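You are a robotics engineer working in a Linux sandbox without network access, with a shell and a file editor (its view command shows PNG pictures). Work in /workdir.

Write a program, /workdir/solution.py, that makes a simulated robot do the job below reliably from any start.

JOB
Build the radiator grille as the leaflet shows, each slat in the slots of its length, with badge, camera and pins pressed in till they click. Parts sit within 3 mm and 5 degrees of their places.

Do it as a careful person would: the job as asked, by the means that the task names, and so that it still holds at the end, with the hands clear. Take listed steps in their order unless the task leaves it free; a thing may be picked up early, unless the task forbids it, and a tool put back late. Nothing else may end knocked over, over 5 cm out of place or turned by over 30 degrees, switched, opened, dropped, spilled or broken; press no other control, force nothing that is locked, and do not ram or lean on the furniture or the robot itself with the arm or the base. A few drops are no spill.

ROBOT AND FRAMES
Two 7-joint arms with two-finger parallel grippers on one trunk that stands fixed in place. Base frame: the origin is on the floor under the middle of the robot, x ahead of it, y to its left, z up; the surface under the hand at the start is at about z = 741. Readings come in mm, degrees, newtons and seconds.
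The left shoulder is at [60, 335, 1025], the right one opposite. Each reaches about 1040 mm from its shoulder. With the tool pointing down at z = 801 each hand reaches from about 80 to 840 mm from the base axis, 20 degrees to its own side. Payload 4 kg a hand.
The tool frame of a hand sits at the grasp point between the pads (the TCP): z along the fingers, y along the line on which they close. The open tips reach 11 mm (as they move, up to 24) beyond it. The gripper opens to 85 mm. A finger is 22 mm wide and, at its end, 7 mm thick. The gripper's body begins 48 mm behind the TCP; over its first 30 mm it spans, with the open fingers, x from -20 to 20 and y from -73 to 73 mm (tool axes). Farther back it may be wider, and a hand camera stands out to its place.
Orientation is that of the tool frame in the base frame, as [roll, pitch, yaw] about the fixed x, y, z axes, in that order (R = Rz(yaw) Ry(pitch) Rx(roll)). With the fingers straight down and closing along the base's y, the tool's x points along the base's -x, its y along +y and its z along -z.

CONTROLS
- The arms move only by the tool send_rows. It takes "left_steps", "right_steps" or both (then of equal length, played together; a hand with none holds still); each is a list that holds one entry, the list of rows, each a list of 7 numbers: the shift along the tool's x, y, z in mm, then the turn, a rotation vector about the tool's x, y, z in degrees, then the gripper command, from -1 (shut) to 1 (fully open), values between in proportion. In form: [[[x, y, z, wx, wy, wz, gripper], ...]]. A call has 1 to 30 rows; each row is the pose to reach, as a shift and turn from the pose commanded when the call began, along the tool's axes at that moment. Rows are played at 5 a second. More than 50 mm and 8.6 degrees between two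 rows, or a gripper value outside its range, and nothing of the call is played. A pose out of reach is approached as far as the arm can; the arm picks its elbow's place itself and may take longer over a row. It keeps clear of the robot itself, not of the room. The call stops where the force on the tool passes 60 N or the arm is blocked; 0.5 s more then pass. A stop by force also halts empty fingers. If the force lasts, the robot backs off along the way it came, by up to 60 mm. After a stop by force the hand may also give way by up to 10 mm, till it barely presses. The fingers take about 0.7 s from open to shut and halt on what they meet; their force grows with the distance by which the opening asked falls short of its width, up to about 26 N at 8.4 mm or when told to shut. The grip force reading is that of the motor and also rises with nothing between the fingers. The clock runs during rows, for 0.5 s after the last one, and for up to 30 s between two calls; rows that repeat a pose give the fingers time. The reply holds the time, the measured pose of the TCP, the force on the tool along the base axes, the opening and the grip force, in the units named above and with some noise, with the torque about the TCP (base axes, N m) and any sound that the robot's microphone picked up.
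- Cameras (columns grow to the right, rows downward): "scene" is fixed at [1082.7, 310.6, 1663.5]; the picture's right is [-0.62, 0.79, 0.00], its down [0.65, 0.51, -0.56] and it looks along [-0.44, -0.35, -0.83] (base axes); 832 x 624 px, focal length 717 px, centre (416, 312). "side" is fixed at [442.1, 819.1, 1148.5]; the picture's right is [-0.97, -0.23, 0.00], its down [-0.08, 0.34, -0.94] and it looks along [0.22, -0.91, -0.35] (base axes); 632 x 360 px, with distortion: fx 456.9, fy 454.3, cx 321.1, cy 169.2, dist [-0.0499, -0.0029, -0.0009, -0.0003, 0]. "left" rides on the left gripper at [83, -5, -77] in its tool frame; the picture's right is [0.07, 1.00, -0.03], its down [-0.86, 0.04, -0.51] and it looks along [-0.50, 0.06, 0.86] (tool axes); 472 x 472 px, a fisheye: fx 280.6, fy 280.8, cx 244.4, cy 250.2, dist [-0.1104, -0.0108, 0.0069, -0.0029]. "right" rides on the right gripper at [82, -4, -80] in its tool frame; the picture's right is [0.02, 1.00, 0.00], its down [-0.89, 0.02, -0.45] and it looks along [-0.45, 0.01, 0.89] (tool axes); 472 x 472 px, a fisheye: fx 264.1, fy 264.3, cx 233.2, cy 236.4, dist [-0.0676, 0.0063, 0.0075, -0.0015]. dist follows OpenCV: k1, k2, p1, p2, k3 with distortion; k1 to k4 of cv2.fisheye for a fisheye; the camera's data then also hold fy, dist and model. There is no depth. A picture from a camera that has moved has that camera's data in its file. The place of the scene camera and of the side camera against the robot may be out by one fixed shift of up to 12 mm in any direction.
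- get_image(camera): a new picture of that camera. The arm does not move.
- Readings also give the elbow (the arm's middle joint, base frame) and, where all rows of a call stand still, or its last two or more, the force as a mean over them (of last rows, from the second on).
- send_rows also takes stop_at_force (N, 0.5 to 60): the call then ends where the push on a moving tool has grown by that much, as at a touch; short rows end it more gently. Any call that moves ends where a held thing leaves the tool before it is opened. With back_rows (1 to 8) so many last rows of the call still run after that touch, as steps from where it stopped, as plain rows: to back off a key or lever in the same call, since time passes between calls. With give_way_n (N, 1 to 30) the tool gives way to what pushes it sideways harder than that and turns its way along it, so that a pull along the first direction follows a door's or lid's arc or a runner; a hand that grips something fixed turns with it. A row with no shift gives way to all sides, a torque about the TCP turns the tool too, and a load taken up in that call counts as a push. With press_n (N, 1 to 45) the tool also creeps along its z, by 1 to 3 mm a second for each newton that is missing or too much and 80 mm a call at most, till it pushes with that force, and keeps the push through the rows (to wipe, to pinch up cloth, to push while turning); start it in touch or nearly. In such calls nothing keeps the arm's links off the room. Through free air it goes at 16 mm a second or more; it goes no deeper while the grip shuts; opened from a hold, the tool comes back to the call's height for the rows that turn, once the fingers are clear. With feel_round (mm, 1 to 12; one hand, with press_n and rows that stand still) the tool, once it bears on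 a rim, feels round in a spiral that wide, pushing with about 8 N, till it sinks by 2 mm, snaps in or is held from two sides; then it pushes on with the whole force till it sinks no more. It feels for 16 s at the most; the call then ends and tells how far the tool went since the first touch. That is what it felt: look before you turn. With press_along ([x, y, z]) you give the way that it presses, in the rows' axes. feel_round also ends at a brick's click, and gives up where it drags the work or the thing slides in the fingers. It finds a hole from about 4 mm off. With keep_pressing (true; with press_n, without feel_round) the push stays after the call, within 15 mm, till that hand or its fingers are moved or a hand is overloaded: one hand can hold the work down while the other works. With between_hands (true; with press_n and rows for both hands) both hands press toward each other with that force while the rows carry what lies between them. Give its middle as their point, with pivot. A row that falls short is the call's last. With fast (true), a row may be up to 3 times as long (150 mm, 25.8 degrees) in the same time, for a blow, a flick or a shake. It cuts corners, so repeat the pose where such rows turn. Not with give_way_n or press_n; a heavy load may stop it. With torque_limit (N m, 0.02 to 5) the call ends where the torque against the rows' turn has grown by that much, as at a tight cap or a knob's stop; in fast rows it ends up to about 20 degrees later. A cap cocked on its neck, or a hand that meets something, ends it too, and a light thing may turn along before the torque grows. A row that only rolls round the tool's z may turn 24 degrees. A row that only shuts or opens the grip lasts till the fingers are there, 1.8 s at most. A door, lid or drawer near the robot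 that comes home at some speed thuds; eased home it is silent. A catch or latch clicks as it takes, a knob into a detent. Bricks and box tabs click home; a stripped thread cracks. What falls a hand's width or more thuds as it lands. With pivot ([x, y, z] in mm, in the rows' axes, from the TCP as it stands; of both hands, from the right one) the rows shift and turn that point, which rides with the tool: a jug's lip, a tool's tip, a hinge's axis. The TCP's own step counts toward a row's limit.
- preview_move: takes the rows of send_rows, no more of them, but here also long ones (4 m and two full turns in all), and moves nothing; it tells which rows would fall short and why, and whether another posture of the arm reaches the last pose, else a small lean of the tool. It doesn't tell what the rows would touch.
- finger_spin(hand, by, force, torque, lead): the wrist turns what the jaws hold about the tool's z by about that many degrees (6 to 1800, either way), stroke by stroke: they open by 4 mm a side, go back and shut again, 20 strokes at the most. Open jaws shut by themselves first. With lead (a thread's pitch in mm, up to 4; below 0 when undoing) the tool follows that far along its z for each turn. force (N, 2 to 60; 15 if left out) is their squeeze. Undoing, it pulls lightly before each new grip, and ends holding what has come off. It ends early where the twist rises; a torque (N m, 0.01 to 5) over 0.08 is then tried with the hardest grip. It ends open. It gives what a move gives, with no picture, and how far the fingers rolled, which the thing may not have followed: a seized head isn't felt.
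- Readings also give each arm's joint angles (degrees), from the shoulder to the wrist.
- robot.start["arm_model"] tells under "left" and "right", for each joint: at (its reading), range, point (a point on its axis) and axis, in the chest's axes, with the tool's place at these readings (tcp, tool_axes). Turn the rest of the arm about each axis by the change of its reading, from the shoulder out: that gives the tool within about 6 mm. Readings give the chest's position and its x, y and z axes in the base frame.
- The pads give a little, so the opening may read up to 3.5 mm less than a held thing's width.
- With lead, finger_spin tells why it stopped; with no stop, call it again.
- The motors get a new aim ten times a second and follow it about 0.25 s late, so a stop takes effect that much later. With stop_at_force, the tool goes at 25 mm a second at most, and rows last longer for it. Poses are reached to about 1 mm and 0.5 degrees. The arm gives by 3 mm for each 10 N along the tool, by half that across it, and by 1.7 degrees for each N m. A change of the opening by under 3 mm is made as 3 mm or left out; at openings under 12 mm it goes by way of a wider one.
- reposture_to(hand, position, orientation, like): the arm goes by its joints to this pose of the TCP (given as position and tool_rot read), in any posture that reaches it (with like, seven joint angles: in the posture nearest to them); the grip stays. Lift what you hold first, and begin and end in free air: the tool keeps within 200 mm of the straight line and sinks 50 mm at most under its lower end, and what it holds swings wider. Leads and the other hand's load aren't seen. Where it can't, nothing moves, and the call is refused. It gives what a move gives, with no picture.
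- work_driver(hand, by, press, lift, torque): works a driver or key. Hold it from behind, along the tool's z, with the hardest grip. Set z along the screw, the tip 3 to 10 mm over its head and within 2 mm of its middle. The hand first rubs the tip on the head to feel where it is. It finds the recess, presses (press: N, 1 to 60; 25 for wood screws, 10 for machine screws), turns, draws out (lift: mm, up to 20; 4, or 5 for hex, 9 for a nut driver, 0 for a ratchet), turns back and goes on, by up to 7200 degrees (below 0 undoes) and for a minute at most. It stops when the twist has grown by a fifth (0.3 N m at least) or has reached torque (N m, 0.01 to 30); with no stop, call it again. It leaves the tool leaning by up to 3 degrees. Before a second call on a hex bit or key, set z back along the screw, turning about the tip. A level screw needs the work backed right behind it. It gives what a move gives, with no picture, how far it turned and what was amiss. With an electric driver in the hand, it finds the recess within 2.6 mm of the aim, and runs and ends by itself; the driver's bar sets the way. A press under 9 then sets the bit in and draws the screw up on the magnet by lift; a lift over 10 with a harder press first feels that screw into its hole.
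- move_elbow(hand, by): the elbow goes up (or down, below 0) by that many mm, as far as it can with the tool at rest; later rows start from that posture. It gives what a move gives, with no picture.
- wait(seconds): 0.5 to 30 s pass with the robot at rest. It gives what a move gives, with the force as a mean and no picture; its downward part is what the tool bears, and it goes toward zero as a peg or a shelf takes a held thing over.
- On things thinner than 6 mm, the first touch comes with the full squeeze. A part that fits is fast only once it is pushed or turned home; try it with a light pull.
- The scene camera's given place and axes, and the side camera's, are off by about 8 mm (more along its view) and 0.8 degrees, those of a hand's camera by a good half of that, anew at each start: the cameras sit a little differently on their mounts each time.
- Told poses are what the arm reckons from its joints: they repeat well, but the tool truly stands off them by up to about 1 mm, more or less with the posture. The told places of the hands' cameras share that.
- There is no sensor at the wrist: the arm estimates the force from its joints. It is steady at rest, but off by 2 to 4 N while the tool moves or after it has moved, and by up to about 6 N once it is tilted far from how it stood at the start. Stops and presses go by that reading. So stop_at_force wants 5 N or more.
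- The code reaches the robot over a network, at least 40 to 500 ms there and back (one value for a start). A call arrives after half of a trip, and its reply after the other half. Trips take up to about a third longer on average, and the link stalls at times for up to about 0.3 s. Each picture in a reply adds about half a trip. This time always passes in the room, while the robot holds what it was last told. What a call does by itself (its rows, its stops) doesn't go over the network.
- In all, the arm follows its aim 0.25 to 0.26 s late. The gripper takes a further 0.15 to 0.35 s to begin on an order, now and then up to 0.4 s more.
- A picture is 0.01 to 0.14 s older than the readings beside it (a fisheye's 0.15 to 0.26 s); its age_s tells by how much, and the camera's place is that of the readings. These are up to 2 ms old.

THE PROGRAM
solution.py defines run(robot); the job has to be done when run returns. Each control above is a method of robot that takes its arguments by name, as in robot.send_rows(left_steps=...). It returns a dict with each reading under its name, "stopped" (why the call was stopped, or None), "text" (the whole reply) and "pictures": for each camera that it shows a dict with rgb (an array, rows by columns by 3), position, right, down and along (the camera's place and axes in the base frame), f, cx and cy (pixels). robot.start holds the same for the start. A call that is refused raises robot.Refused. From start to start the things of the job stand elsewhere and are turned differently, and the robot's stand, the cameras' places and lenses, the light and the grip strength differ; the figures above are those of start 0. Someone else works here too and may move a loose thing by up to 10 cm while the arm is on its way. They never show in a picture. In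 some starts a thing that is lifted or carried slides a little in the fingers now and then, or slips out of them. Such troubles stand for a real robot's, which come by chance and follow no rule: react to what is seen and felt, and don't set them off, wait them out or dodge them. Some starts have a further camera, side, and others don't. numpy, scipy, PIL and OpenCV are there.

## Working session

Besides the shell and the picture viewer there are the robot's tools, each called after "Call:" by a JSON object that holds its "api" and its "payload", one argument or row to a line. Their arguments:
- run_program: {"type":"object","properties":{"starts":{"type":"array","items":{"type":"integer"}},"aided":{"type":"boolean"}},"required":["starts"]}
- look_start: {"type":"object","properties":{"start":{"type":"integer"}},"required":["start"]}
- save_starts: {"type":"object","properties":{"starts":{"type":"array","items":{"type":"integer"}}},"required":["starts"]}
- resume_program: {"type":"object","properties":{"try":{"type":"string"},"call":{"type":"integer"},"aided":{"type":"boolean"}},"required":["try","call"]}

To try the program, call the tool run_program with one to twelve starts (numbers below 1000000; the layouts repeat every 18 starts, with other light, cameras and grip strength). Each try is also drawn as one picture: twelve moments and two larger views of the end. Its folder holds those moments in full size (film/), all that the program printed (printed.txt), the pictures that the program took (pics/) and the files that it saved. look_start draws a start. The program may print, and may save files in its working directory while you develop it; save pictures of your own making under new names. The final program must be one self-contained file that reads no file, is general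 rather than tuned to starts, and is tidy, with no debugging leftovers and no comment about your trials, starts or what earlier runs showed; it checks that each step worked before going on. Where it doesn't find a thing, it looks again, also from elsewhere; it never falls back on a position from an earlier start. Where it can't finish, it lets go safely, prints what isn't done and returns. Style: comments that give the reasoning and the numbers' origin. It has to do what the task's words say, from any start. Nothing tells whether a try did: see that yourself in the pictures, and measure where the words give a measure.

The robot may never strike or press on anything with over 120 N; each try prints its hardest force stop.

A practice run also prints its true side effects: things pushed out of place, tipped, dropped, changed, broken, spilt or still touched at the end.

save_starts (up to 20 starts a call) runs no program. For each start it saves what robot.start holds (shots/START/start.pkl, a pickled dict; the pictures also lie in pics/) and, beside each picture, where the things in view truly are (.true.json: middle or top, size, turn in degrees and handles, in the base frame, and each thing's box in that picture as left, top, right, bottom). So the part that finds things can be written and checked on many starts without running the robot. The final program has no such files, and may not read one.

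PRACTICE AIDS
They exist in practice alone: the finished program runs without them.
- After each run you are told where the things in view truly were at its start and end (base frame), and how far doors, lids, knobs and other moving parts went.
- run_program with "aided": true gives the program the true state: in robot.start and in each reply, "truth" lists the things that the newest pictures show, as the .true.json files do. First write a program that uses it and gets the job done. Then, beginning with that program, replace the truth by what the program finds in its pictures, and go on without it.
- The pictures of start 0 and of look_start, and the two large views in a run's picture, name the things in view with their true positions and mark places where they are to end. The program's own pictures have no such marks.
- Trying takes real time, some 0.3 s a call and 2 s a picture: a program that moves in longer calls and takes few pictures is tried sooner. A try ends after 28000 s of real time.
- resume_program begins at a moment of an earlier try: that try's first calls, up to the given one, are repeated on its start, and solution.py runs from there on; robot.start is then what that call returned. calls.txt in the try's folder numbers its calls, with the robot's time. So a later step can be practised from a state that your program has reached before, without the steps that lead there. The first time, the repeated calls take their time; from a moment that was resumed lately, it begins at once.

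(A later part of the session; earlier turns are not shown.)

```bash
cd /workdir && cat src/30_view.py dev/run_survey.py dev/spy.py dev/build.py dev/lib.py dev/t_cal.py
```

```text
# ----------------------------------------------------------------------------------------------
# Pictures
# ----------------------------------------------------------------------------------------------

def sample(image, uv):
    """The image's values at these pixel places (any shape by 2)."""
    flat = np.asarray(uv, np.float32).reshape(-1, 2)
    count = len(flat)
    flat = np.pad(flat, ((0, 1024 - count % 1024), (0, 0))).reshape(-1, 1024, 2)
    values = cv2.remap(image, flat, None, cv2.INTER_LINEAR, borderMode=cv2.BORDER_REPLICATE)
    return values.reshape(-1)[:count].reshape(np.shape(uv)[:-1])


def blur(image, sigma):
    return cv2.GaussianBlur(image, (0, 0), sigma)


def disc(radius):
    return cv2.getStructuringElement(cv2.MORPH_ELLIPSE, (2 * int(radius) + 1,) * 2)


def level_grid(area, z, pitch):
    """Points on a level plane; area is (x from, x to, y from, y to), rows run along x."""
    x, y = np.meshgrid(np.arange(area[0], area[1], pitch), np.arange(area[2], area[3], pitch),
                       indexing="ij")
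    return np.stack([x, y, np.full(x.shape, z)], -1).astype(float)


class View:
    """A picture of a hand's fisheye camera, with where it was taken from."""

    RIM = math.radians(52)     # the picture turns black a little beyond this angle

    def __init__(self, picture, hand):
        axes = np.array([picture["right"], picture["down"], picture["along"]], float).T
        self.told = Frame(picture["position"], Rotation.from_matrix(axes).as_matrix())
        self.hand, self.tool, self.gap = hand, hand.pose, hand.gap
        self.focal = np.array([picture["f"], picture["fy"]])
        self.centre = np.array([picture["cx"], picture["cy"]]) - 0.5
        self.bend = np.poly1d([*picture["dist"][3::-1], 1.0])
        self.rgb = np.asarray(picture["rgb"])
        rgb = self.rgb.astype(np.float32)
        self.grey = rgb.mean(-1)
        # Wood has far more red than blue; the black and the chrome parts have about as much.
        self.warmth = (rgb[..., 0] - rgb[..., 2]) / (rgb[..., 0] + rgb[..., 2] + 20)

    @property
    def camera(self):
        return self.told * self.hand.correction

    def project(self, points):
        q = self.camera.local(points)
        angle = np.minimum(np.arctan2(norm(q[..., :2]), q[..., 2]), 1.3)
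        return unit(q[..., :2]) * (angle * self.bend(angle ** 2))[..., None] * self.focal + self.centre

    def rays(self, uv):
        """Unit sight lines in the base frame."""
        q = (np.asarray(uv, float) - self.centre) / self.focal
        angle = bent = norm(q)
        for _ in range(10):
            angle = np.minimum(bent / self.bend(angle ** 2), 1.3)
        ray = np.concatenate([unit(q) * np.sin(angle)[..., None], np.cos(angle)[..., None]], -1)
        return ray @ self.camera.R.T

    def sees(self, points):
        """Which points are inside the picture and not behind the hand's own fingers."""
        points = np.asarray(points, float)
        uv = self.project(points)
        seen = ((uv > 2) & (uv < np.array(self.grey.shape[::-1]) - 3)).all(-1)
        seen &= unit(self.camera.local(points))[..., 2] > math.cos(self.RIM)
        eye, local = self.tool.local(self.camera.p), self.tool.local(points[seen])
        half = self.gap / 2
        tip = TIP + 2 - 13 * (self.gap / OPEN) ** 3      # the tips draw back 13 mm as they open
        hidden = crosses_box(eye, local, [-21, -80, -200], [21, 80, tip - 36])
        for flip in ([1, 1, 1], [1, -1, 1]):
            hidden |= crosses_box(eye * flip, local * flip, [-PAD_HALF - 1, half - 1, -40],
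                                  [PAD_HALF + 1, half + FINGER + 2, tip])
        seen[seen] = ~hidden
        return seen

    def wood(self, table):
        """The bare table's grey value and warmth in this picture."""
        x, y = self.camera.p[:2]
        points = level_grid((max(x - 250, 420), x + 250, y - 250, y + 250), table, 6)
        uv = self.project(points[self.sees(points)])
        grey, warmth = sample(self.grey, uv), sample(self.warmth, uv)
        warm = warmth > 0.6 * np.percentile(warmth, 90)
        return np.median(grey[warm]), np.median(warmth[warm])


# ----------------------------------------------------------------------------------------------
# Calibration: the wood's grain has to lie at the same place from wherever the hand looks at it
# ----------------------------------------------------------------------------------------------

def grain(view, points, pitch):
    """The table's fine pattern on a level grid, and a mask of where bare table is seen."""
    level, warm = view.wood(points[0, 0, 2])
    uv = view.project(points)
    grey = sample(blur(view.grey, 0.45 * pitch), uv)
    bare = view.sees(points) & (unit(view.camera.p - points)[..., 2] > 0.6)
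    bare &= (sample(blur(view.warmth, 1), uv) > 0.55 * warm) & (grey > 0.45 * level)
    bare = cv2.erode(bare.astype(np.float32), disc(4 / pitch))
    fine, coarse = (blur(np.log(grey + 4) * bare, s) / (blur(bare, s) + 1e-4) for s in (1.1, 4))
    return np.clip(fine - coarse, -0.04, 0.04) * bare, bare


def match_patch(window, patch):
    """A patch's shift from the window's middle and a matrix that weighs it, or None."""
    score = cv2.matchTemplate(window, patch, cv2.TM_CCOEFF_NORMED).astype(float)
    u, v = np.unravel_index(score.argmax(), score.shape)
    if score[u, v] < 0.55 or not (0 < u < len(score) - 1 and 0 < v < len(score) - 1):
        return None
    s = score[u - 1:u + 2, v - 1:v + 2]
    slope = np.array([s[2, 1] - s[0, 1], s[1, 2] - s[1, 0]]) / 2
    cross = (s[0, 2] + s[2, 0] - s[0, 0] - s[2, 2]) / 4
    sharp = np.array([[2 * s[1, 1] - s[0, 1] - s[2, 1], cross],
                      [cross, 2 * s[1, 1] - s[1, 0] - s[1, 2]]])
    if np.linalg.eigvalsh(sharp)[0] < 0.004:       # plain stripes don't fix a place
        return None
    shift = np.array([u, v]) - len(score) // 2 + np.clip(np.linalg.solve(sharp, slope), -1, 1)
    return shift, np.linalg.cholesky(sharp / (1.05 - s[1, 1])).T


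def match_grain(views, points, pitch, half, search):
    """Pairs of sight lines (camera axes) that meet the same spot of the table."""
    grains, cameras = [grain(v, points, pitch) for v in views], [v.camera for v in views]
    pairs, wide = [], half + search
    for r in range(wide, points.shape[0] - wide, 3 * half // 2):
        for c in range(wide, points.shape[1] - wide, 3 * half // 2):
            patch = np.s_[r - half:r + half + 1, c - half:c + half + 1]
            window = np.s_[r - wide:r + wide + 1, c - wide:c + wide + 1]
            seeing = [i for i, (_, bare) in enumerate(grains) if bare[patch].mean() > 0.8]
            for i, j in itertools.combinations(seeing, 2):
                found = match_patch(grains[j][0][window], grains[i][0][patch])
                if found:
                    there = points[r, c] + [*found[0] * pitch, 0]
                    pairs.append((i, j, cameras[i].local(points[r, c]), cameras[j].local(there),
                                  found[1]))
    if len(pairs) < 60:
        raise Failed("too little of the table's grain is seen to calibrate a camera")
    return [np.array(column) for column in zip(*pairs)]


def calibrate(hand, views, table):
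    """Sets the hand's camera correction and returns the table's height."""
    told_p, told_R = np.array([v.told.p for v in views]), np.array([v.told.R for v in views])
    middle = told_p[:, 1].mean()
    x = np.array([0, 0, 0, 0, 0, 0, table], float)
    # Coarse to fine: grid pitch in mm, half a patch and the search in cells, outlier scale.
    for pitch, half, search, scale in ((2, 14, 12, 1.5), (1.2, 16, 5, 0.4), (0.9, 20, 3, 0.25)):
        points = level_grid((380, 900, middle - 330, middle + 330), x[6], pitch)
        first, second, ray_a, ray_b, weight = match_grain(views, points, pitch, half, search)

        def mismatch(x):
            axes, eyes = told_R @ Rotation.from_rotvec(x[3:6] / 100).as_matrix(), told_p + told_R @ x[:3]
            spots = []
            for index, ray in ((first, ray_a), (second, ray_b)):
                ray = np.einsum("nij,nj->ni", axes[index], ray)
                spots.append(eyes[index, :2] + ray[:, :2] * ((x[6] - eyes[index, 2]) / ray[:, 2])[:, None])
            return np.einsum("nij,nj->ni", weight, spots[0] - spots[1]).ravel()

        for loss in ("soft_l1", "cauchy"):
            x = least_squares(mismatch, x, loss=loss, f_scale=scale).x
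        hand.correction = Frame(x[:3], Rotation.from_rotvec(x[3:6] / 100).as_matrix())
    return x[6]


CAMERA=np.array([82.,0,-80])
def run(robot):
    H=[Hand(robot,n) for n in('left','right')]
    for h in H:
        h.face_forward(); h.park()
    for h in H:
        def view(x,y,z,yaw,lean):
            R=tool_axes(yaw,lean); h.move(Frame(np.array([x,y,z])-R@CAMERA,R)); note(h.pose,h.joints); return h.look()
        m=250 if h.side>0 else -330; s=h.side
        V=[view(x,m+s*y,1010,0,22) for x,y in((520,215),(750,215),(750,0),(740,-215),(540,-215),(520,0))]
        V+=[view(*a) for a in((580,m+s*50+40,950,60,0),(520,m+s*50+20,950,120,0),(640,m+s*50,930,0,-10),(580,m+s*50-40,950,-60,0),(520,m+s*50-20,950,-120,0))]
        h.opening=0; view(600,m,950,0,15); h.opening=85
        h.park()


# ---- development harness (not part of the final program) ----
import pickle as _pickle, traceback as _tb, time as _time
_F = None
_CALLS = []
def note(*a):
    global _F
    if _F is None: _F = open('notes.txt', 'w')
    f = lambda v: (np.round(v, 2).tolist() if isinstance(v, (np.ndarray, float, np.floating)) else
                   f'<{np.round(v.p, 2).tolist()} {v.yaw:.2f}>' if isinstance(v, Frame) else v)
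    print(f'[{len(_CALLS)}]', *map(f, a), file=_F, flush=True)
class _Spy:
    def __init__(s, robot):
        s._r = robot; s.start = robot.start; s.Refused = robot.Refused; s.truth = robot.start.get('truth')
    def __getattr__(s, name):
        def call(**kw):
            try: r = getattr(s._r, name)(**kw)
            except s._r.Refused as e:
                _CALLS.append((name, kw, {'refused': str(e)})); note('REFUSED', name, e); raise
            k = dict(r); k['pictures'] = {c: {a: b for a, b in p.items() if a != 'rgb'} for c, p in (r.get('pictures') or {}).items()}
            _CALLS.append((name, kw, k))
            if r.get('truth') and name == 'get_image': s.truth = r['truth']
            ex = {a: b for a, b in r.items() if a not in s.start and 'allow' not in a and 'mean force' not in a and a not in ('taken', 'truth')}
            if ex or r.get('stopped'): note('  reply', r.get('stopped'), ex or '')
            return r
        return call
_run = run
def run(robot):
    t = _time.process_time()
    try: _run(_Spy(robot))
    except Exception: note(_tb.format_exc()); print('CRASH', _tb.format_exc()[-300:])
    finally:
        note('cpu', _time.process_time() - t)
        if not hasattr(robot, 'replay_marker') or robot.replay_marker is not True:
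            _pickle.dump((dict(robot.start, pictures={}), _CALLS), open('log.pkl', 'wb'))
import sys,glob,re
def source(extra=None,final=False):
    s=''.join(open(f).read() for f in sorted(glob.glob('/workdir/src/*.py')))
    if final: return ''.join(l for l in s.splitlines(True) if not re.match(r'\s*note\(',l)).rstrip()+'\n'
    if extra: s+=open(extra).read()
    return s+open('/workdir/dev/spy.py').read()
if __name__=='__main__':
    a=sys.argv[1] if len(sys.argv)>1 else None
    s=source(None,True) if a=='final' else source(a)
    compile(s,'solution.py','exec'); open('/workdir/solution.py','w').write(s); print(len(s.splitlines()),'lines')
"""offline: the program's names, plus loading of runs"""
import sys,os,glob,pickle,json,time
sys.path.insert(0,'/workdir/dev')
from build import source
from mont import mont
_p=f'/tmp/sol_{os.getpid()}.py'; open(_p,'w').write(source().replace('_run = run','_run = globals().get("run")'))
exec(compile(open(_p).read(),_p,'exec'))
from PIL import Image
np.set_printoptions(suppress=True,linewidth=170,precision=2)
_F=sys.stdout
class Replay:
    replay_marker=True
    class Refused(Exception): pass
    class End(BaseException): pass
    def __init__(s,d):
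        s.d=d if d.startswith('/') else '/workdir/runs/'+d
        s.start,s.calls=pickle.load(open(s.d+'/log.pkl','rb')); s.i=0
        fs=sorted((f for f in glob.glob(s.d+'/pics/*.png') if not os.path.basename(f).startswith('000_')),key=lambda f:int(os.path.basename(f).split('_')[0]))
        idx=[i for i,c in enumerate(s.calls) if c[0]=='get_image']
        s.files=dict(zip(idx,fs[len(fs)-len(idx):] if len(fs)>len(idx) else fs))
    def reply(s,i):
        n,kw,r=s.calls[i]
        if n=='get_image':
            r=dict(r,pictures={c:dict(p,rgb=np.array(Image.open(s.files[i]).convert('RGB'))) for c,p in r['pictures'].items()})
        return r
    def __getattr__(s,name):
        def call(**kw):
            if s.i>=len(s.calls) or s.calls[s.i][0]!=name: raise s.End(f'replay ends at {s.i}')
            s.i+=1
            r=s.reply(s.i-1)
            if 'refused' in r: raise s.Refused(r['refused'])
            return r
        return call
def load(d,upto=10**9,only=None):
    """hands and {call number: View}"""
    r=Replay(d); H={n:Hand(r,n) for n in('left','right')}; V={}
    for i,(n,kw,rep) in enumerate(r.calls[:upto]):
        if n=='get_image' and kw['camera'] in H:
            if only is not None and i+1 not in only and len(H[kw['camera']].mounts)>10: continue
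            r.i=i; V[i+1]=H[kw['camera']].look(); V[i+1].truth=rep.get('truth')
        elif 'left_position' in rep:
            for h in H.values(): h.read(rep)
    return r,H,V
def truth(start):
    d={}
    for f in glob.glob(f'/workdir/shots/{start%18}/pics/*.true.json'):
        for t in json.load(open(f))['things']: d[(t['name'],tuple(t['centre']))]=t
    return list(d.values())
def top(view,frame,box,res=.2,gamma=.6,ticks=10,axes=((0,-1,0),(1,0,0))):
    """rectified picture; right=-y, up=x of the frame; box=(u0,u1,v0,v1)"""
    us=np.arange(box[0],box[1],res); vs=np.arange(box[3],box[2],-res)
    P=frame(us[None,:,None]*np.array(axes[0],float)+vs[:,None,None]*np.array(axes[1],float))
    im=cv2.remap(view.rgb,view.project(P).astype(np.float32),None,cv2.INTER_CUBIC)
    im=(255*(im/255.)**gamma).astype(np.uint8)
    if ticks:
      for v in range(int(np.ceil(box[2]/ticks))*ticks,int(box[3])+1,ticks):
        r=int(round((box[3]-v)/res)); cv2.putText(im,str(v),(0,r+4),0,.35,(0,0,255))
        for u in range(int(np.ceil(box[0]/ticks))*ticks,int(box[1])+1,ticks):
            k=int(round((u-box[0])/res)); cv2.circle(im,(k,r),1,(0,255,255),-1); cv2.putText(im,str(u),(k-10,10),0,.35,(0,0,255))
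    return im
from lib import *
ims=[]
for s in (1,2,4,5,8,9,13,14):
    r,H,V=load(f'006_start{s}'); z=min(t['foot_top_z'][0] for t in truth(s))
    for h in H.values():
        vs=[v for v in V.values() if v.hand is h]
        t=time.time(); tz=calibrate(h,vs[:-1],741); t=time.time()-t
        v=vs[-1]
        ys=np.arange(-16,16.01,.05); P=np.stack(np.meshgrid([11.],ys,np.arange(-8,8,1.),indexing='ij'),-1)[0]
        g=sample(v.grey,v.project(v.tool(P))).mean(1); k=np.argmin([np.abs(g[i-160:i+161]-g[i-160:i+161][::-1]).sum() for i in range(280,361)])+280
        zs=np.arange(-18,-9,.05); P=np.stack(np.meshgrid([11.],[-3.5,-2.5,2.5,3.5],zs,indexing='ij'),-1)[0]
        g=sample(v.grey,v.project(v.tool(P))).mean(0); dz=zs[np.argmax(np.gradient(cv2.GaussianBlur(g[None],(0,0),8)[0]))]
        print(s,h.name,z,round(tz,2),h.correction.p,Rotation.from_matrix(h.correction.R).as_rotvec(degrees=True),'finger y',ys[k].round(2),'z',dz.round(2),'wood',np.round(v.wood(tz),2),round(t,1))
        h.table=tz
    for h in H.values(): h.robot=None
    pickle.dump((H,V),open(f'/tmp/sv{s}.pkl','wb'))
```

View /workdir/start0/pics/000_scene.png

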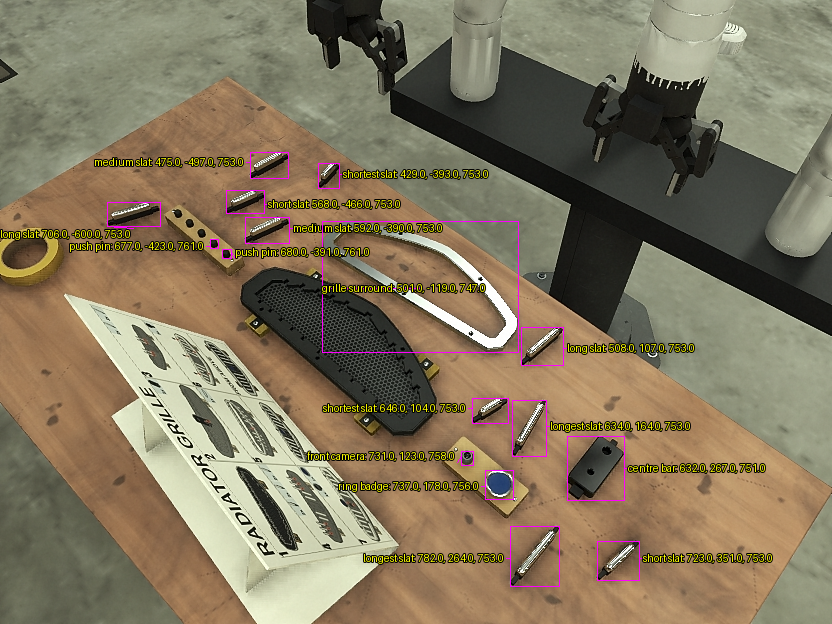

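```bash
cd /workdir && ls v | head -80; ls runs/006_start1 runs/006_start1/pics | head -40; cat shots/1/pics/000_scene.true.json | head -c 5000; cat dev/mont.py
```

```text
leaf.png
m.png
m2.png
scenes0.png
scenes1.png
scenes2.png
runs/006_start1:
calls.txt
film
film.png
log.pkl
notes.txt
pics
printed.txt
solution.py

runs/006_start1/pics:
000_left.json
000_left.png
000_right.json
000_right.png
000_scene.json
000_scene.png
000_side.json
000_side.png
011_left.json
011_left.png
013_left.json
013_left.png
016_left.json
016_left.png
019_left.json
019_left.png
021_left.json
021_left.png
024_left.json
024_left.png
026_left.json
026_left.png
029_left.json
029_left.png
032_left.json
032_left.png
034_left.json
034_left.png
037_left.json
{"time_s": 0.0, "things": [{"name": "longest slat", "centre": [467.0, 258.0, 759.0], "size": [11.0, 103.0, 25.0], "yaw": 73.0, "tilt": 0, "foot_top_z": [747.0, 772.0], "box": [595, 316, 621, 363]}, {"name": "longest slat", "centre": [499.0, 344.0, 759.0], "size": [11.0, 103.0, 25.0], "yaw": 111.0, "tilt": 0, "foot_top_z": [747.0, 772.0], "box": [646, 337, 672, 392]}, {"name": "long slat", "centre": [799.0, 353.0, 759.0], "size": [11.0, 96.0, 25.0], "yaw": 142.0, "tilt": 0, "foot_top_z": [747.0, 772.0], "box": [629, 512, 685, 569]}, {"name": "long slat", "centre": [614.0, 249.0, 759.0], "size": [11.0, 96.0, 25.0], "yaw": 115.0, "tilt": 0, "foot_top_z": [747.0, 772.0], "box": [583, 384, 607, 440]}, {"name": "medium slat", "centre": [629.0, -245.0, 759.0], "size": [11.0, 88.0, 25.0], "yaw": 95.0, "tilt": 0, "foot_top_z": [747.0, 772.0], "box": [288, 335, 305, 381]}, {"name": "medium slat", "centre": [515.0, -278.0, 759.0], "size": [11.0, 88.0, 25.0], "yaw": 77.0, "tilt": 0, "foot_top_z": [747.0, 772.0], "box": [286, 284, 315, 322]}, {"name": "short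 slat", "centre": [631.0, -286.0, 759.0], "size": [11.0, 77.0, 25.0], "yaw": 82.0, "tilt": 0, "foot_top_z": [747.0, 772.0], "box": [260, 335, 286, 374]}, {"name": "short slat", "centre": [665.0, -454.0, 759.0], "size": [11.0, 77.0, 25.0], "yaw": 70.0, "tilt": 0, "foot_top_z": [747.0, 772.0], "box": [155, 333, 191, 368]}, {"name": "shortest slat", "centre": [537.0, -370.0, 759.0], "size": [11.0, 65.0, 25.0], "yaw": -80.0, "tilt": 0, "foot_top_z": [747.0, 772.0], "box": [241, 287, 254, 318]}, {"name": "shortest slat", "centre": [593.0, 465.0, 759.0], "size": [11.0, 65.0, 25.0], "yaw": -119.0, "tilt": 0, "foot_top_z": [747.0, 772.0], "box": [723, 414, 747, 445]}, {"name": "centre bar", "centre": [514.0, 411.0, 757.0], "size": [44.0, 111.0, 20.0], "yaw": -97.0, "tilt": 0, "foot_top_z": [747.0, 767.0], "box": [682, 352, 720, 411]}, {"name": "grille surround", "centre": [527.0, -11.0, 753.0], "size": [394.0, 140.0, 12.0], "yaw": -95.0, "tilt": 0, "foot_top_z": [747.0, 759.0], "box": [328, 300, 558, 401]}, {"name": "ring badge", "centre": [688.0, 333.0, 763.0], "size": [40.0, 40.0, 20.0], "yaw": -85.0, "tilt": 0, "foot_top_z": [753.0, 773.0], "box": [634, 447, 663, 474]}, {"name": "front camera", "centre": [694.0, 272.0, 765.0], "size": [18.0, 18.0, 24.0], "yaw": -85.0, "tilt": 0, "foot_top_z": [753.0, 777.0], "box": [600, 448, 614, 462]}, {"name": "push pin", "centre": [738.0, -234.0, 768.0], "size": [13.0, 13.0, 30.0], "yaw": -85.0, "tilt": 0, "foot_top_z": [753.0, 783.0], "box": [273, 402, 282, 412]}, {"name": "push pin", "centre": [741.0, -269.0, 768.0], "size": [13.0, 13.0, 30.0], "yaw": -85.0, "tilt": 0, "foot_top_z": [753.0, 783.0], "box": [251, 399, 260, 409]}]}import sys
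from PIL import Image, ImageDraw
def mont(files,out,cols=3,scale=1.0,crop=None):
    ims=[Image.open(f).convert('RGB') if isinstance(f,str) else Image.fromarray(f) for f in files]
    if crop: ims=[i.crop(crop) for i in ims]
    ims=[i.resize((int(i.width*scale),int(i.height*scale)),Image.LANCZOS) for i in ims]
    w=max(i.width for i in ims);h=max(i.height for i in ims)
    W=Image.new('RGB',(w*min(cols,len(ims)),h*((len(ims)+cols-1)//cols)))
    for k,i in enumerate(ims):
        if isinstance(files[k],str): ImageDraw.Draw(i).text((2,2),files[k].split('/')[-1],fill=(255,255,0))
        W.paste(i,((k%cols)*w,(k//cols)*h))
    W.save(out)
if __name__=='__main__':
    mont(sys.argv[4:],sys.argv[1],int(sys.argv[2]),float(sys.argv[3]))
```

View /workdir/v/m.png

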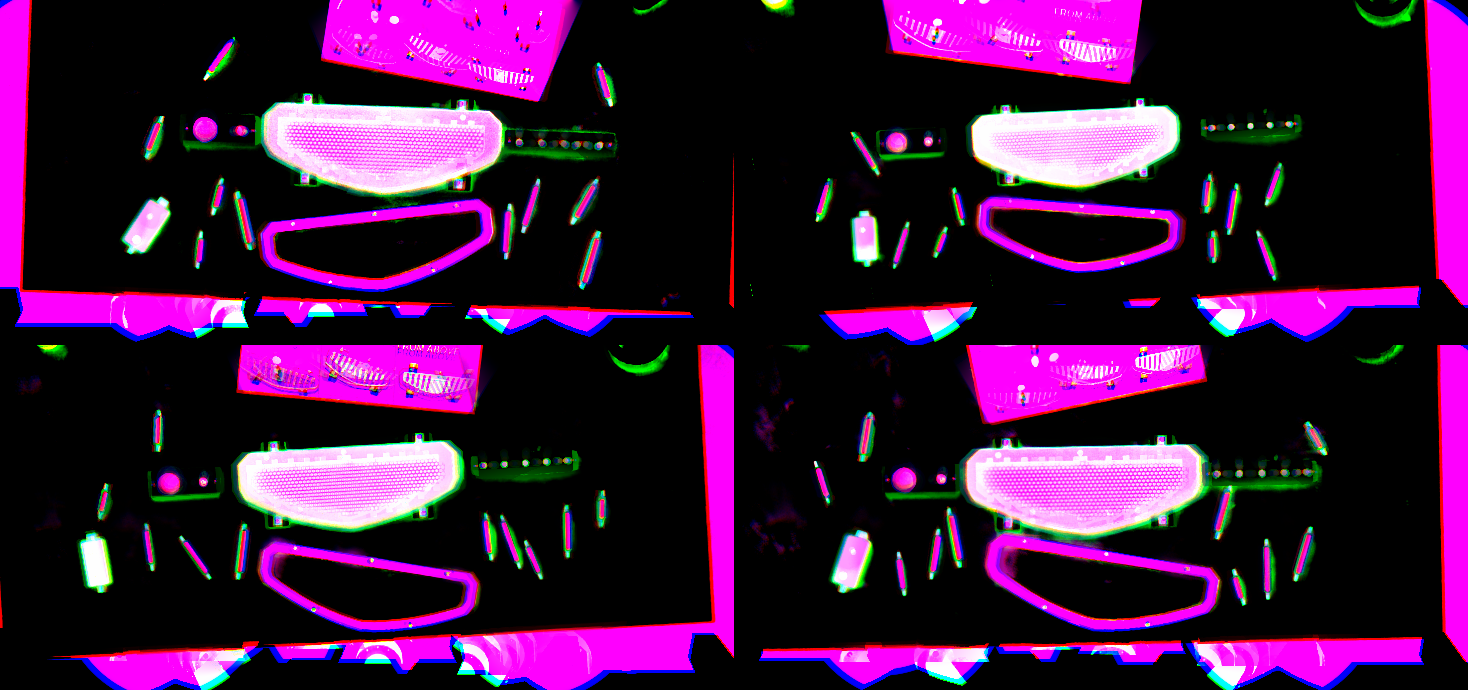

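View /workdir/v/leaf.png

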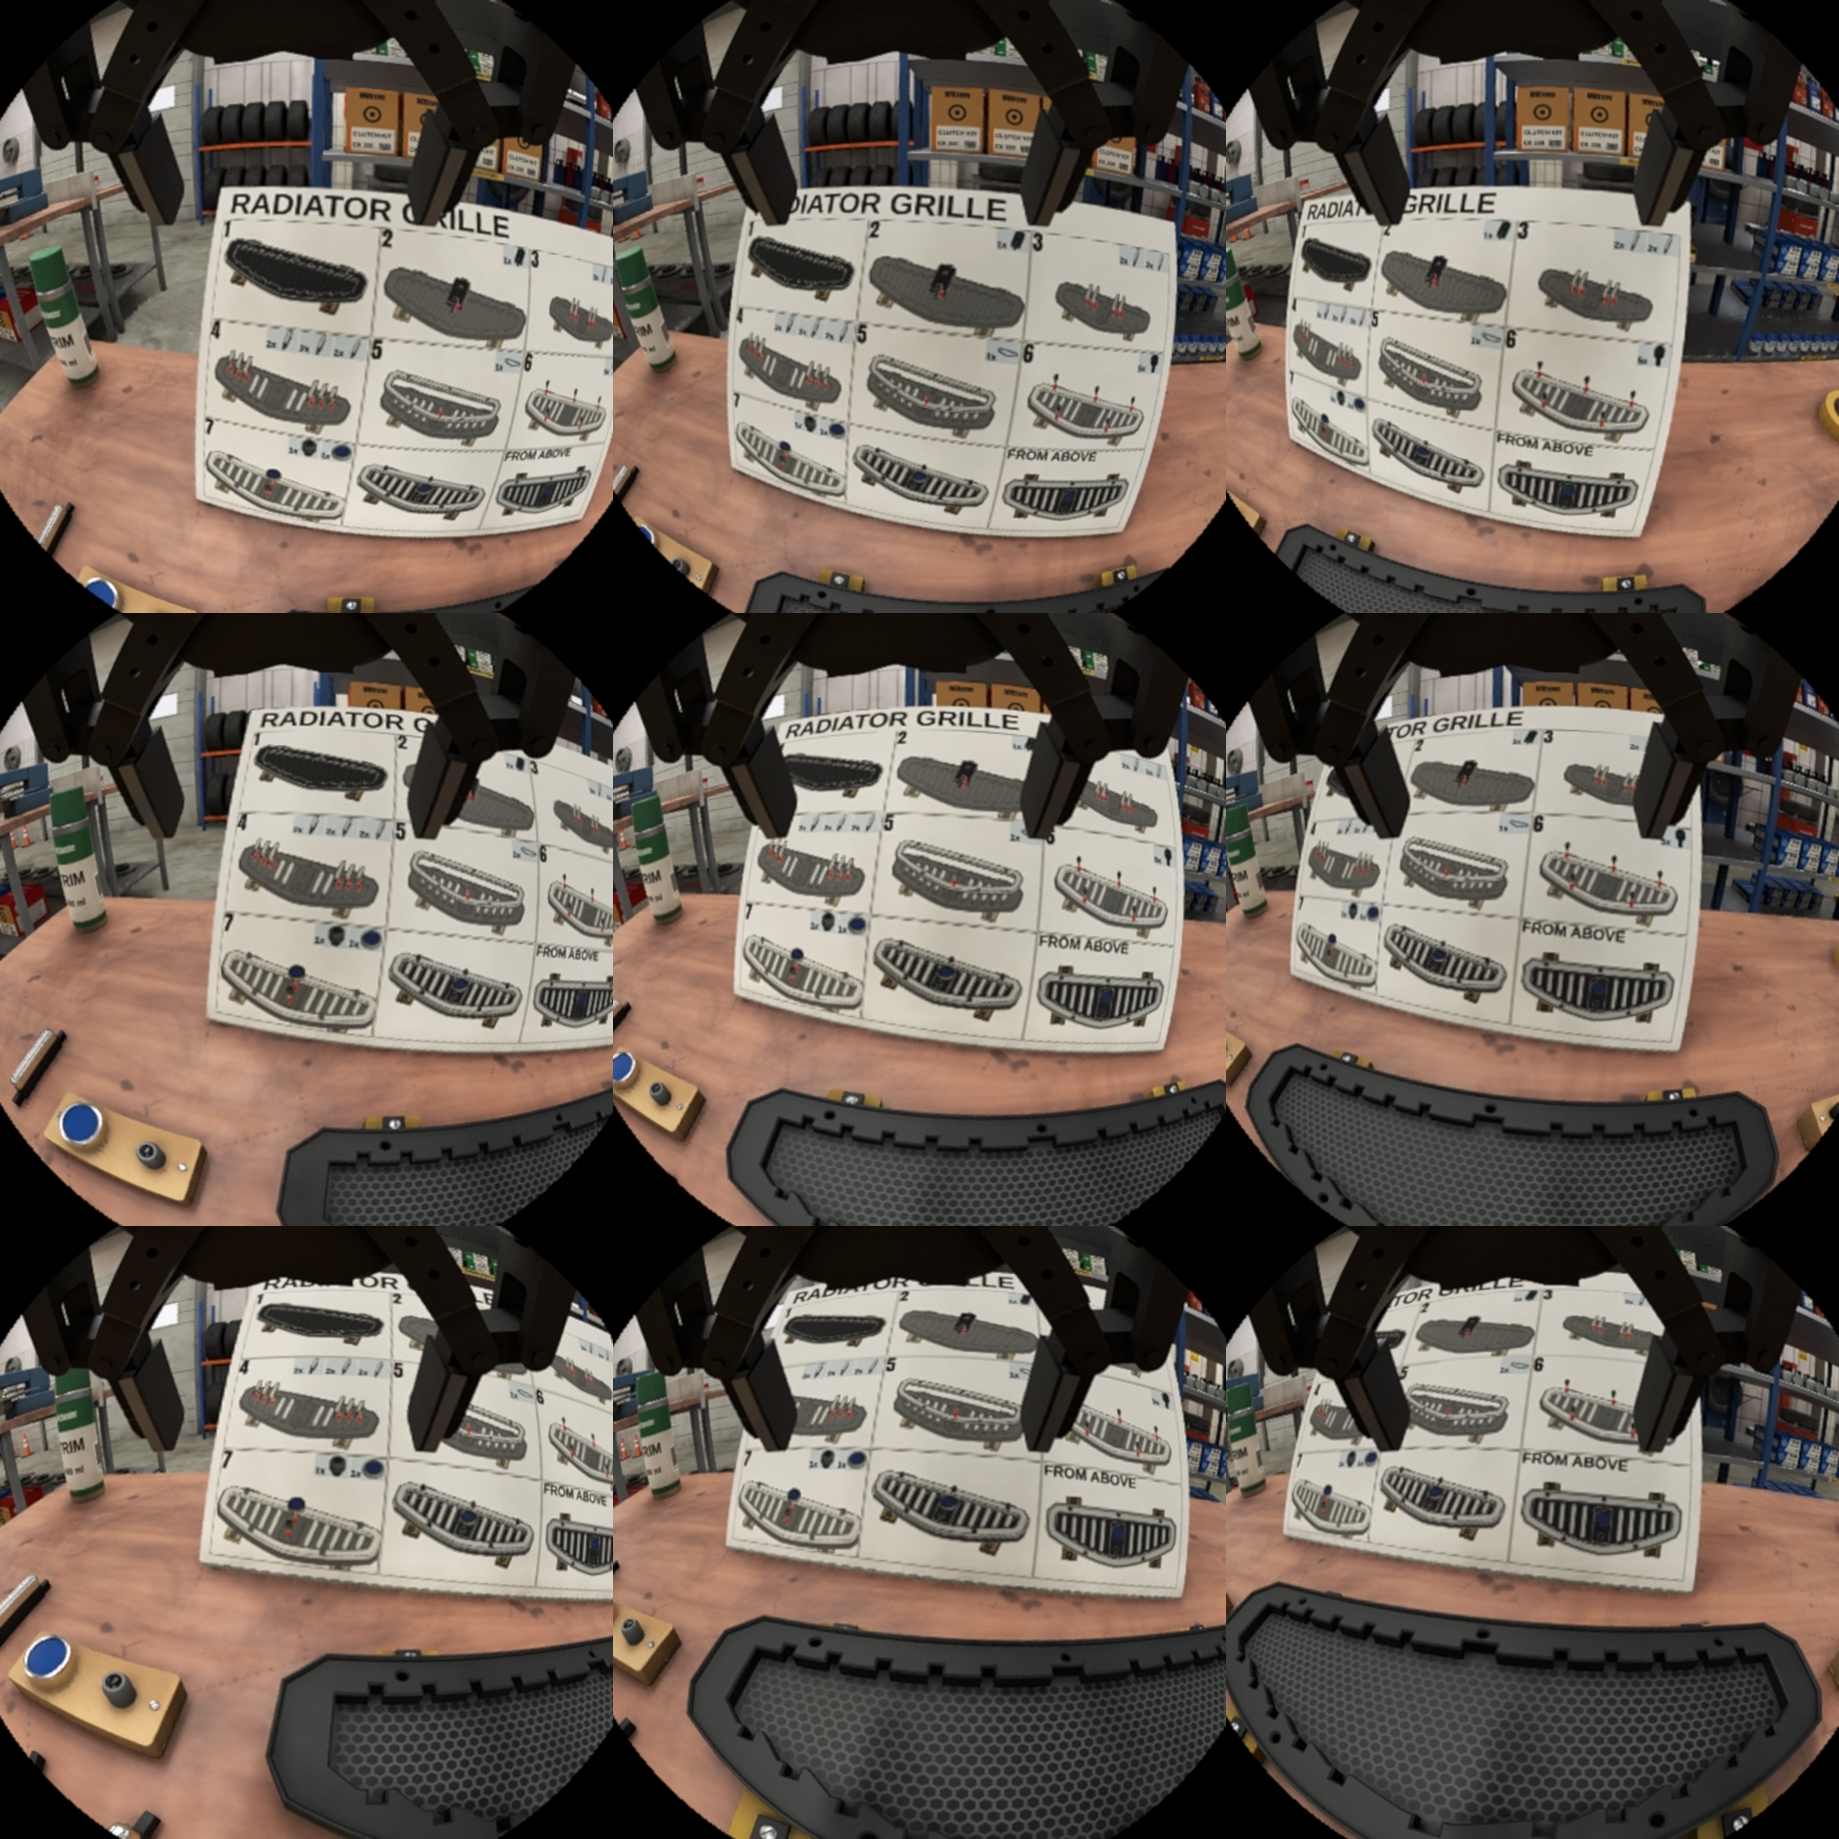

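```bash
cd /workdir && ls runs/005_start90/pics runs/005_start54/pics | grep png | tr '\n' ' '; cat dev/collect2.py | head -120
```

```text
000_left.png 000_right.png 000_scene.png 000_side.png 009_left.png 012_left.png 014_left.png 017_left.png 019_left.png 022_left.png 024_left.png 027_left.png 030_left.png 037_right.png 039_right.png 042_right.png 044_right.png 047_right.png 050_right.png 052_right.png 055_right.png 058_right.png 063_left.png 065_left.png 068_left.png 070_left.png 073_left.png 075_left.png 077_left.png 079_left.png 082_left.png 084_left.png 086_left.png 089_left.png 091_left.png 095_right.png 097_right.png 100_right.png 102_right.png 104_right.png 107_right.png 109_right.png 112_right.png 114_right.png 116_right.png 118_right.png 121_right.png 123_right.png 125_right.png 128_right.png 130_right.png 132_right.png 134_right.png 137_right.png 000_left.png 000_right.png 000_scene.png 000_side.png 009_left.png 012_left.png 014_left.png 017_left.png 019_left.png 022_left.png 025_left.png 027_left.png 030_left.png 037_right.png 039_right.png 042_right.png 045_right.png 047_right.png 050_right.png 053_right.png 055_right.png 058_right.png 063_left.png 065_left.png 068_left.png 071_left.png 073_left.png 075_left.png 078_left.png 080_left.png 083_left.png 085_left.png 087_left.png 090_left.png 092_left.png 096_right.png 098_right.png 101_right.png 103_right.png 106_right.png 108_right.png 110_right.png 113_right.png 115_right.png 117_right.png 119_right.png 122_right.png 124_right.png 126_right.png 129_right.png 131_right.png 133_right.png 135_right.png 138_right.png import pickle
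def tool(yaw,tilt,side=0): return Rz(yaw)@Ry(-tilt)@Rx(side)@np.diag([1.,-1,-1])
class Arm2(Arm):
    def go(s,*a,**k):
        s.sync(); r=super().go(*a,**k); s.sync(); return r
    def flip(s):
        m=s.robot.start['arm_model'][s.name]
        sg=-np.sign(m['at'][6])*np.sign(np.dot(m['axis'][6],m['tool_axes'][2]))
        rows=[[0,0,0,0,0,float(sg*20*i),1] for i in range(1,10)]
        s.r=s.robot.send_rows(**{s.name+'_steps':[rows+rows[-1:]]}); s.sync()
def run(robot):
    L=Arm2(robot,'left'); Rr=Arm2(robot,'right')
    log=[]; F=open('notes.txt','w')
    def note(*a): print(*a,file=F,flush=True)
    def snap(a,tag):
        r=robot.get_image(camera=a.name)
        log.append((tag,a.name,dict(a.r,pictures=None),r))
        note(tag,a.r['time_s'],a.r[a.name+'_position'],a.r[a.name+'_tool_rot'],a.r[a.name+'_joint angles'],a.r[a.name+'_force'],a.r['stopped'],[k for k in a.r if 'short' in k])
        return r
    def view(a,x,y,z,yaw,tilt,tag):
        R=tool(yaw,tilt); a.go(np.array([x,y,z])-R@[82,0,-80],R,hold=2); snap(a,tag)

    L.go([480,330,1000]); Rr.go([480,-380,1000])
    L.flip(); Rr.flip()
    def home(a):
        sg=1 if a.name=='left' else -1
        a.r=robot.reposture_to(hand=a.name,position=[480,sg*400,960],orientation=[180,-20,0],like=[-10,15,0,110,0,35,0]); a.sync(); note(a.r['text'])
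    for a,y in ((L,330),(Rr,-400)):
        home(a)
        for x,dy,z,yaw,tilt in ((620,0,980,0,20),(560,40,960,75,0),(500,0,960,130,0),(620,0,930,0,-10),(560,-40,960,-75,0),(500,0,960,-130,0),(560,0,940,0,30)):
            view(a,x,y+dy,z,yaw,tilt,'cal')
        a.go(gap=0,hold=6); snap(a,'shut')
        a.go(gap=22,hold=6); snap(a,'half')
        a.go(gap=85,hold=5)
        home(a)
    def around(a,x,y,tag,yaws,back=70):
        view(a,x,y,741+140,0,8,tag)
        for yaw in yaws:
            view(a,x+back*math.cos(math.radians(yaw)),y+back*math.sin(math.radians(yaw)),741+112,yaw,-12,tag)
    around(L,632,267,'bar',(-4,86,130,-94))
    around(L,634,164,'slat',(-84,6,96))
    view(L,737,150,741+165,0,20,'badge'); view(L,790,150,741+150,0,5,'badge');  view(L,680,150,741+170,0,30,'badge')
    view(L,715,80,741+135,-70,0,'badge')
    home(L)
    around(Rr,592,-390,'slat',(-20,70,-110))
    around(Rr,677,-440,'pins',(-6,84),back=80)
    for y in (-220,-119,-20): around(Rr,501,y,'sur',(0,),back=110)
    view(Rr,660,-330,741+125,-90,-8,'base')
    view(Rr,650,-190,741+125,80,-8,'base')
    view(Rr,760,-250,741+135,0,0,'base')
    for x,y in ((690,-250),(690,-140),(690,-30)): view(Rr,x,y,741+160,0,22,'base')
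    pickle.dump((dict(robot.start),log),open('log.pkl','wb'))
```

```bash
cd /workdir && P=runs/005_start90/pics; python dev/mont.py v/m.png 4 1.0 $P/063_left.png $P/075_left.png $P/079_left.png $P/084_left.png $P/095_right.png $P/104_right.png $P/112_right.png $P/116_right.png $P/130_right.png $P/132_right.png $P/134_right.png $P/137_right.png
```

```text
Traceback (most recent call last):
  File "/workdir/dev/mont.py", line 14, in <module>
    mont(sys.argv[4:],sys.argv[1],int(sys.argv[2]),float(sys.argv[3]))
    ~~~~^^^^^^^^^^^^^^^^^^^^^^^^^^^^^^^^^^^^^^^^^^^^^^^^^^^^^^^^^^^^^^
  File "/workdir/dev/mont.py", line 4, in mont
    ims=[Image.open(f).convert('RGB') if isinstance(f,str) else Image.fromarray(f) for f in files]
         ~~~~~~~~~~^^^
FileNotFoundError: [Errno 2] No such file or directory: 'runs/005_start90/pics/079_left.png'
```

View /workdir/v/m.png

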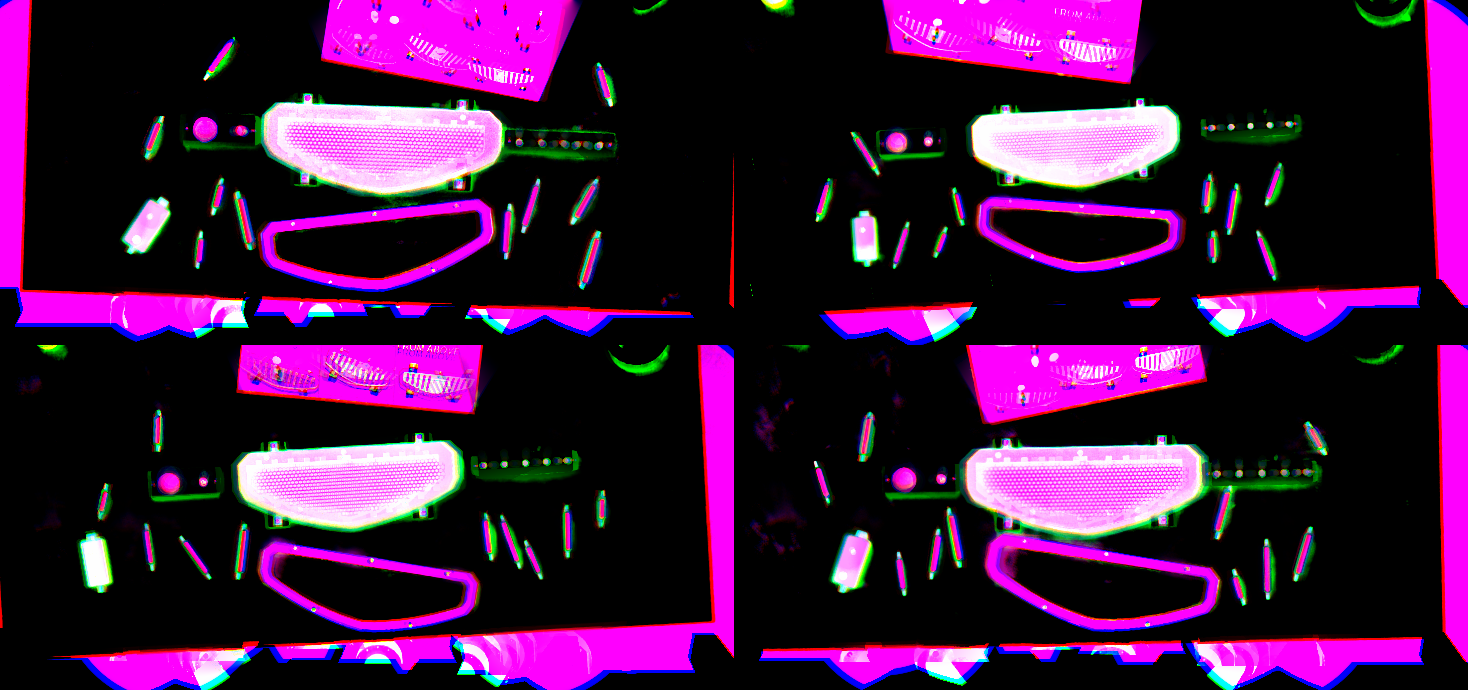

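```bash
cd /workdir && P=runs/005_start90/pics; F=($(ls $P/*.png | tail -32)); python dev/mont.py v/m.png 4 1.0 ${F[0]} ${F[5]} ${F[7]} ${F[9]} ${F[13]} ${F[17]} ${F[20]} ${F[22]} ${F[28]} ${F[29]} ${F[30]} ${F[31]} && echo ok
```

```text
ok
```

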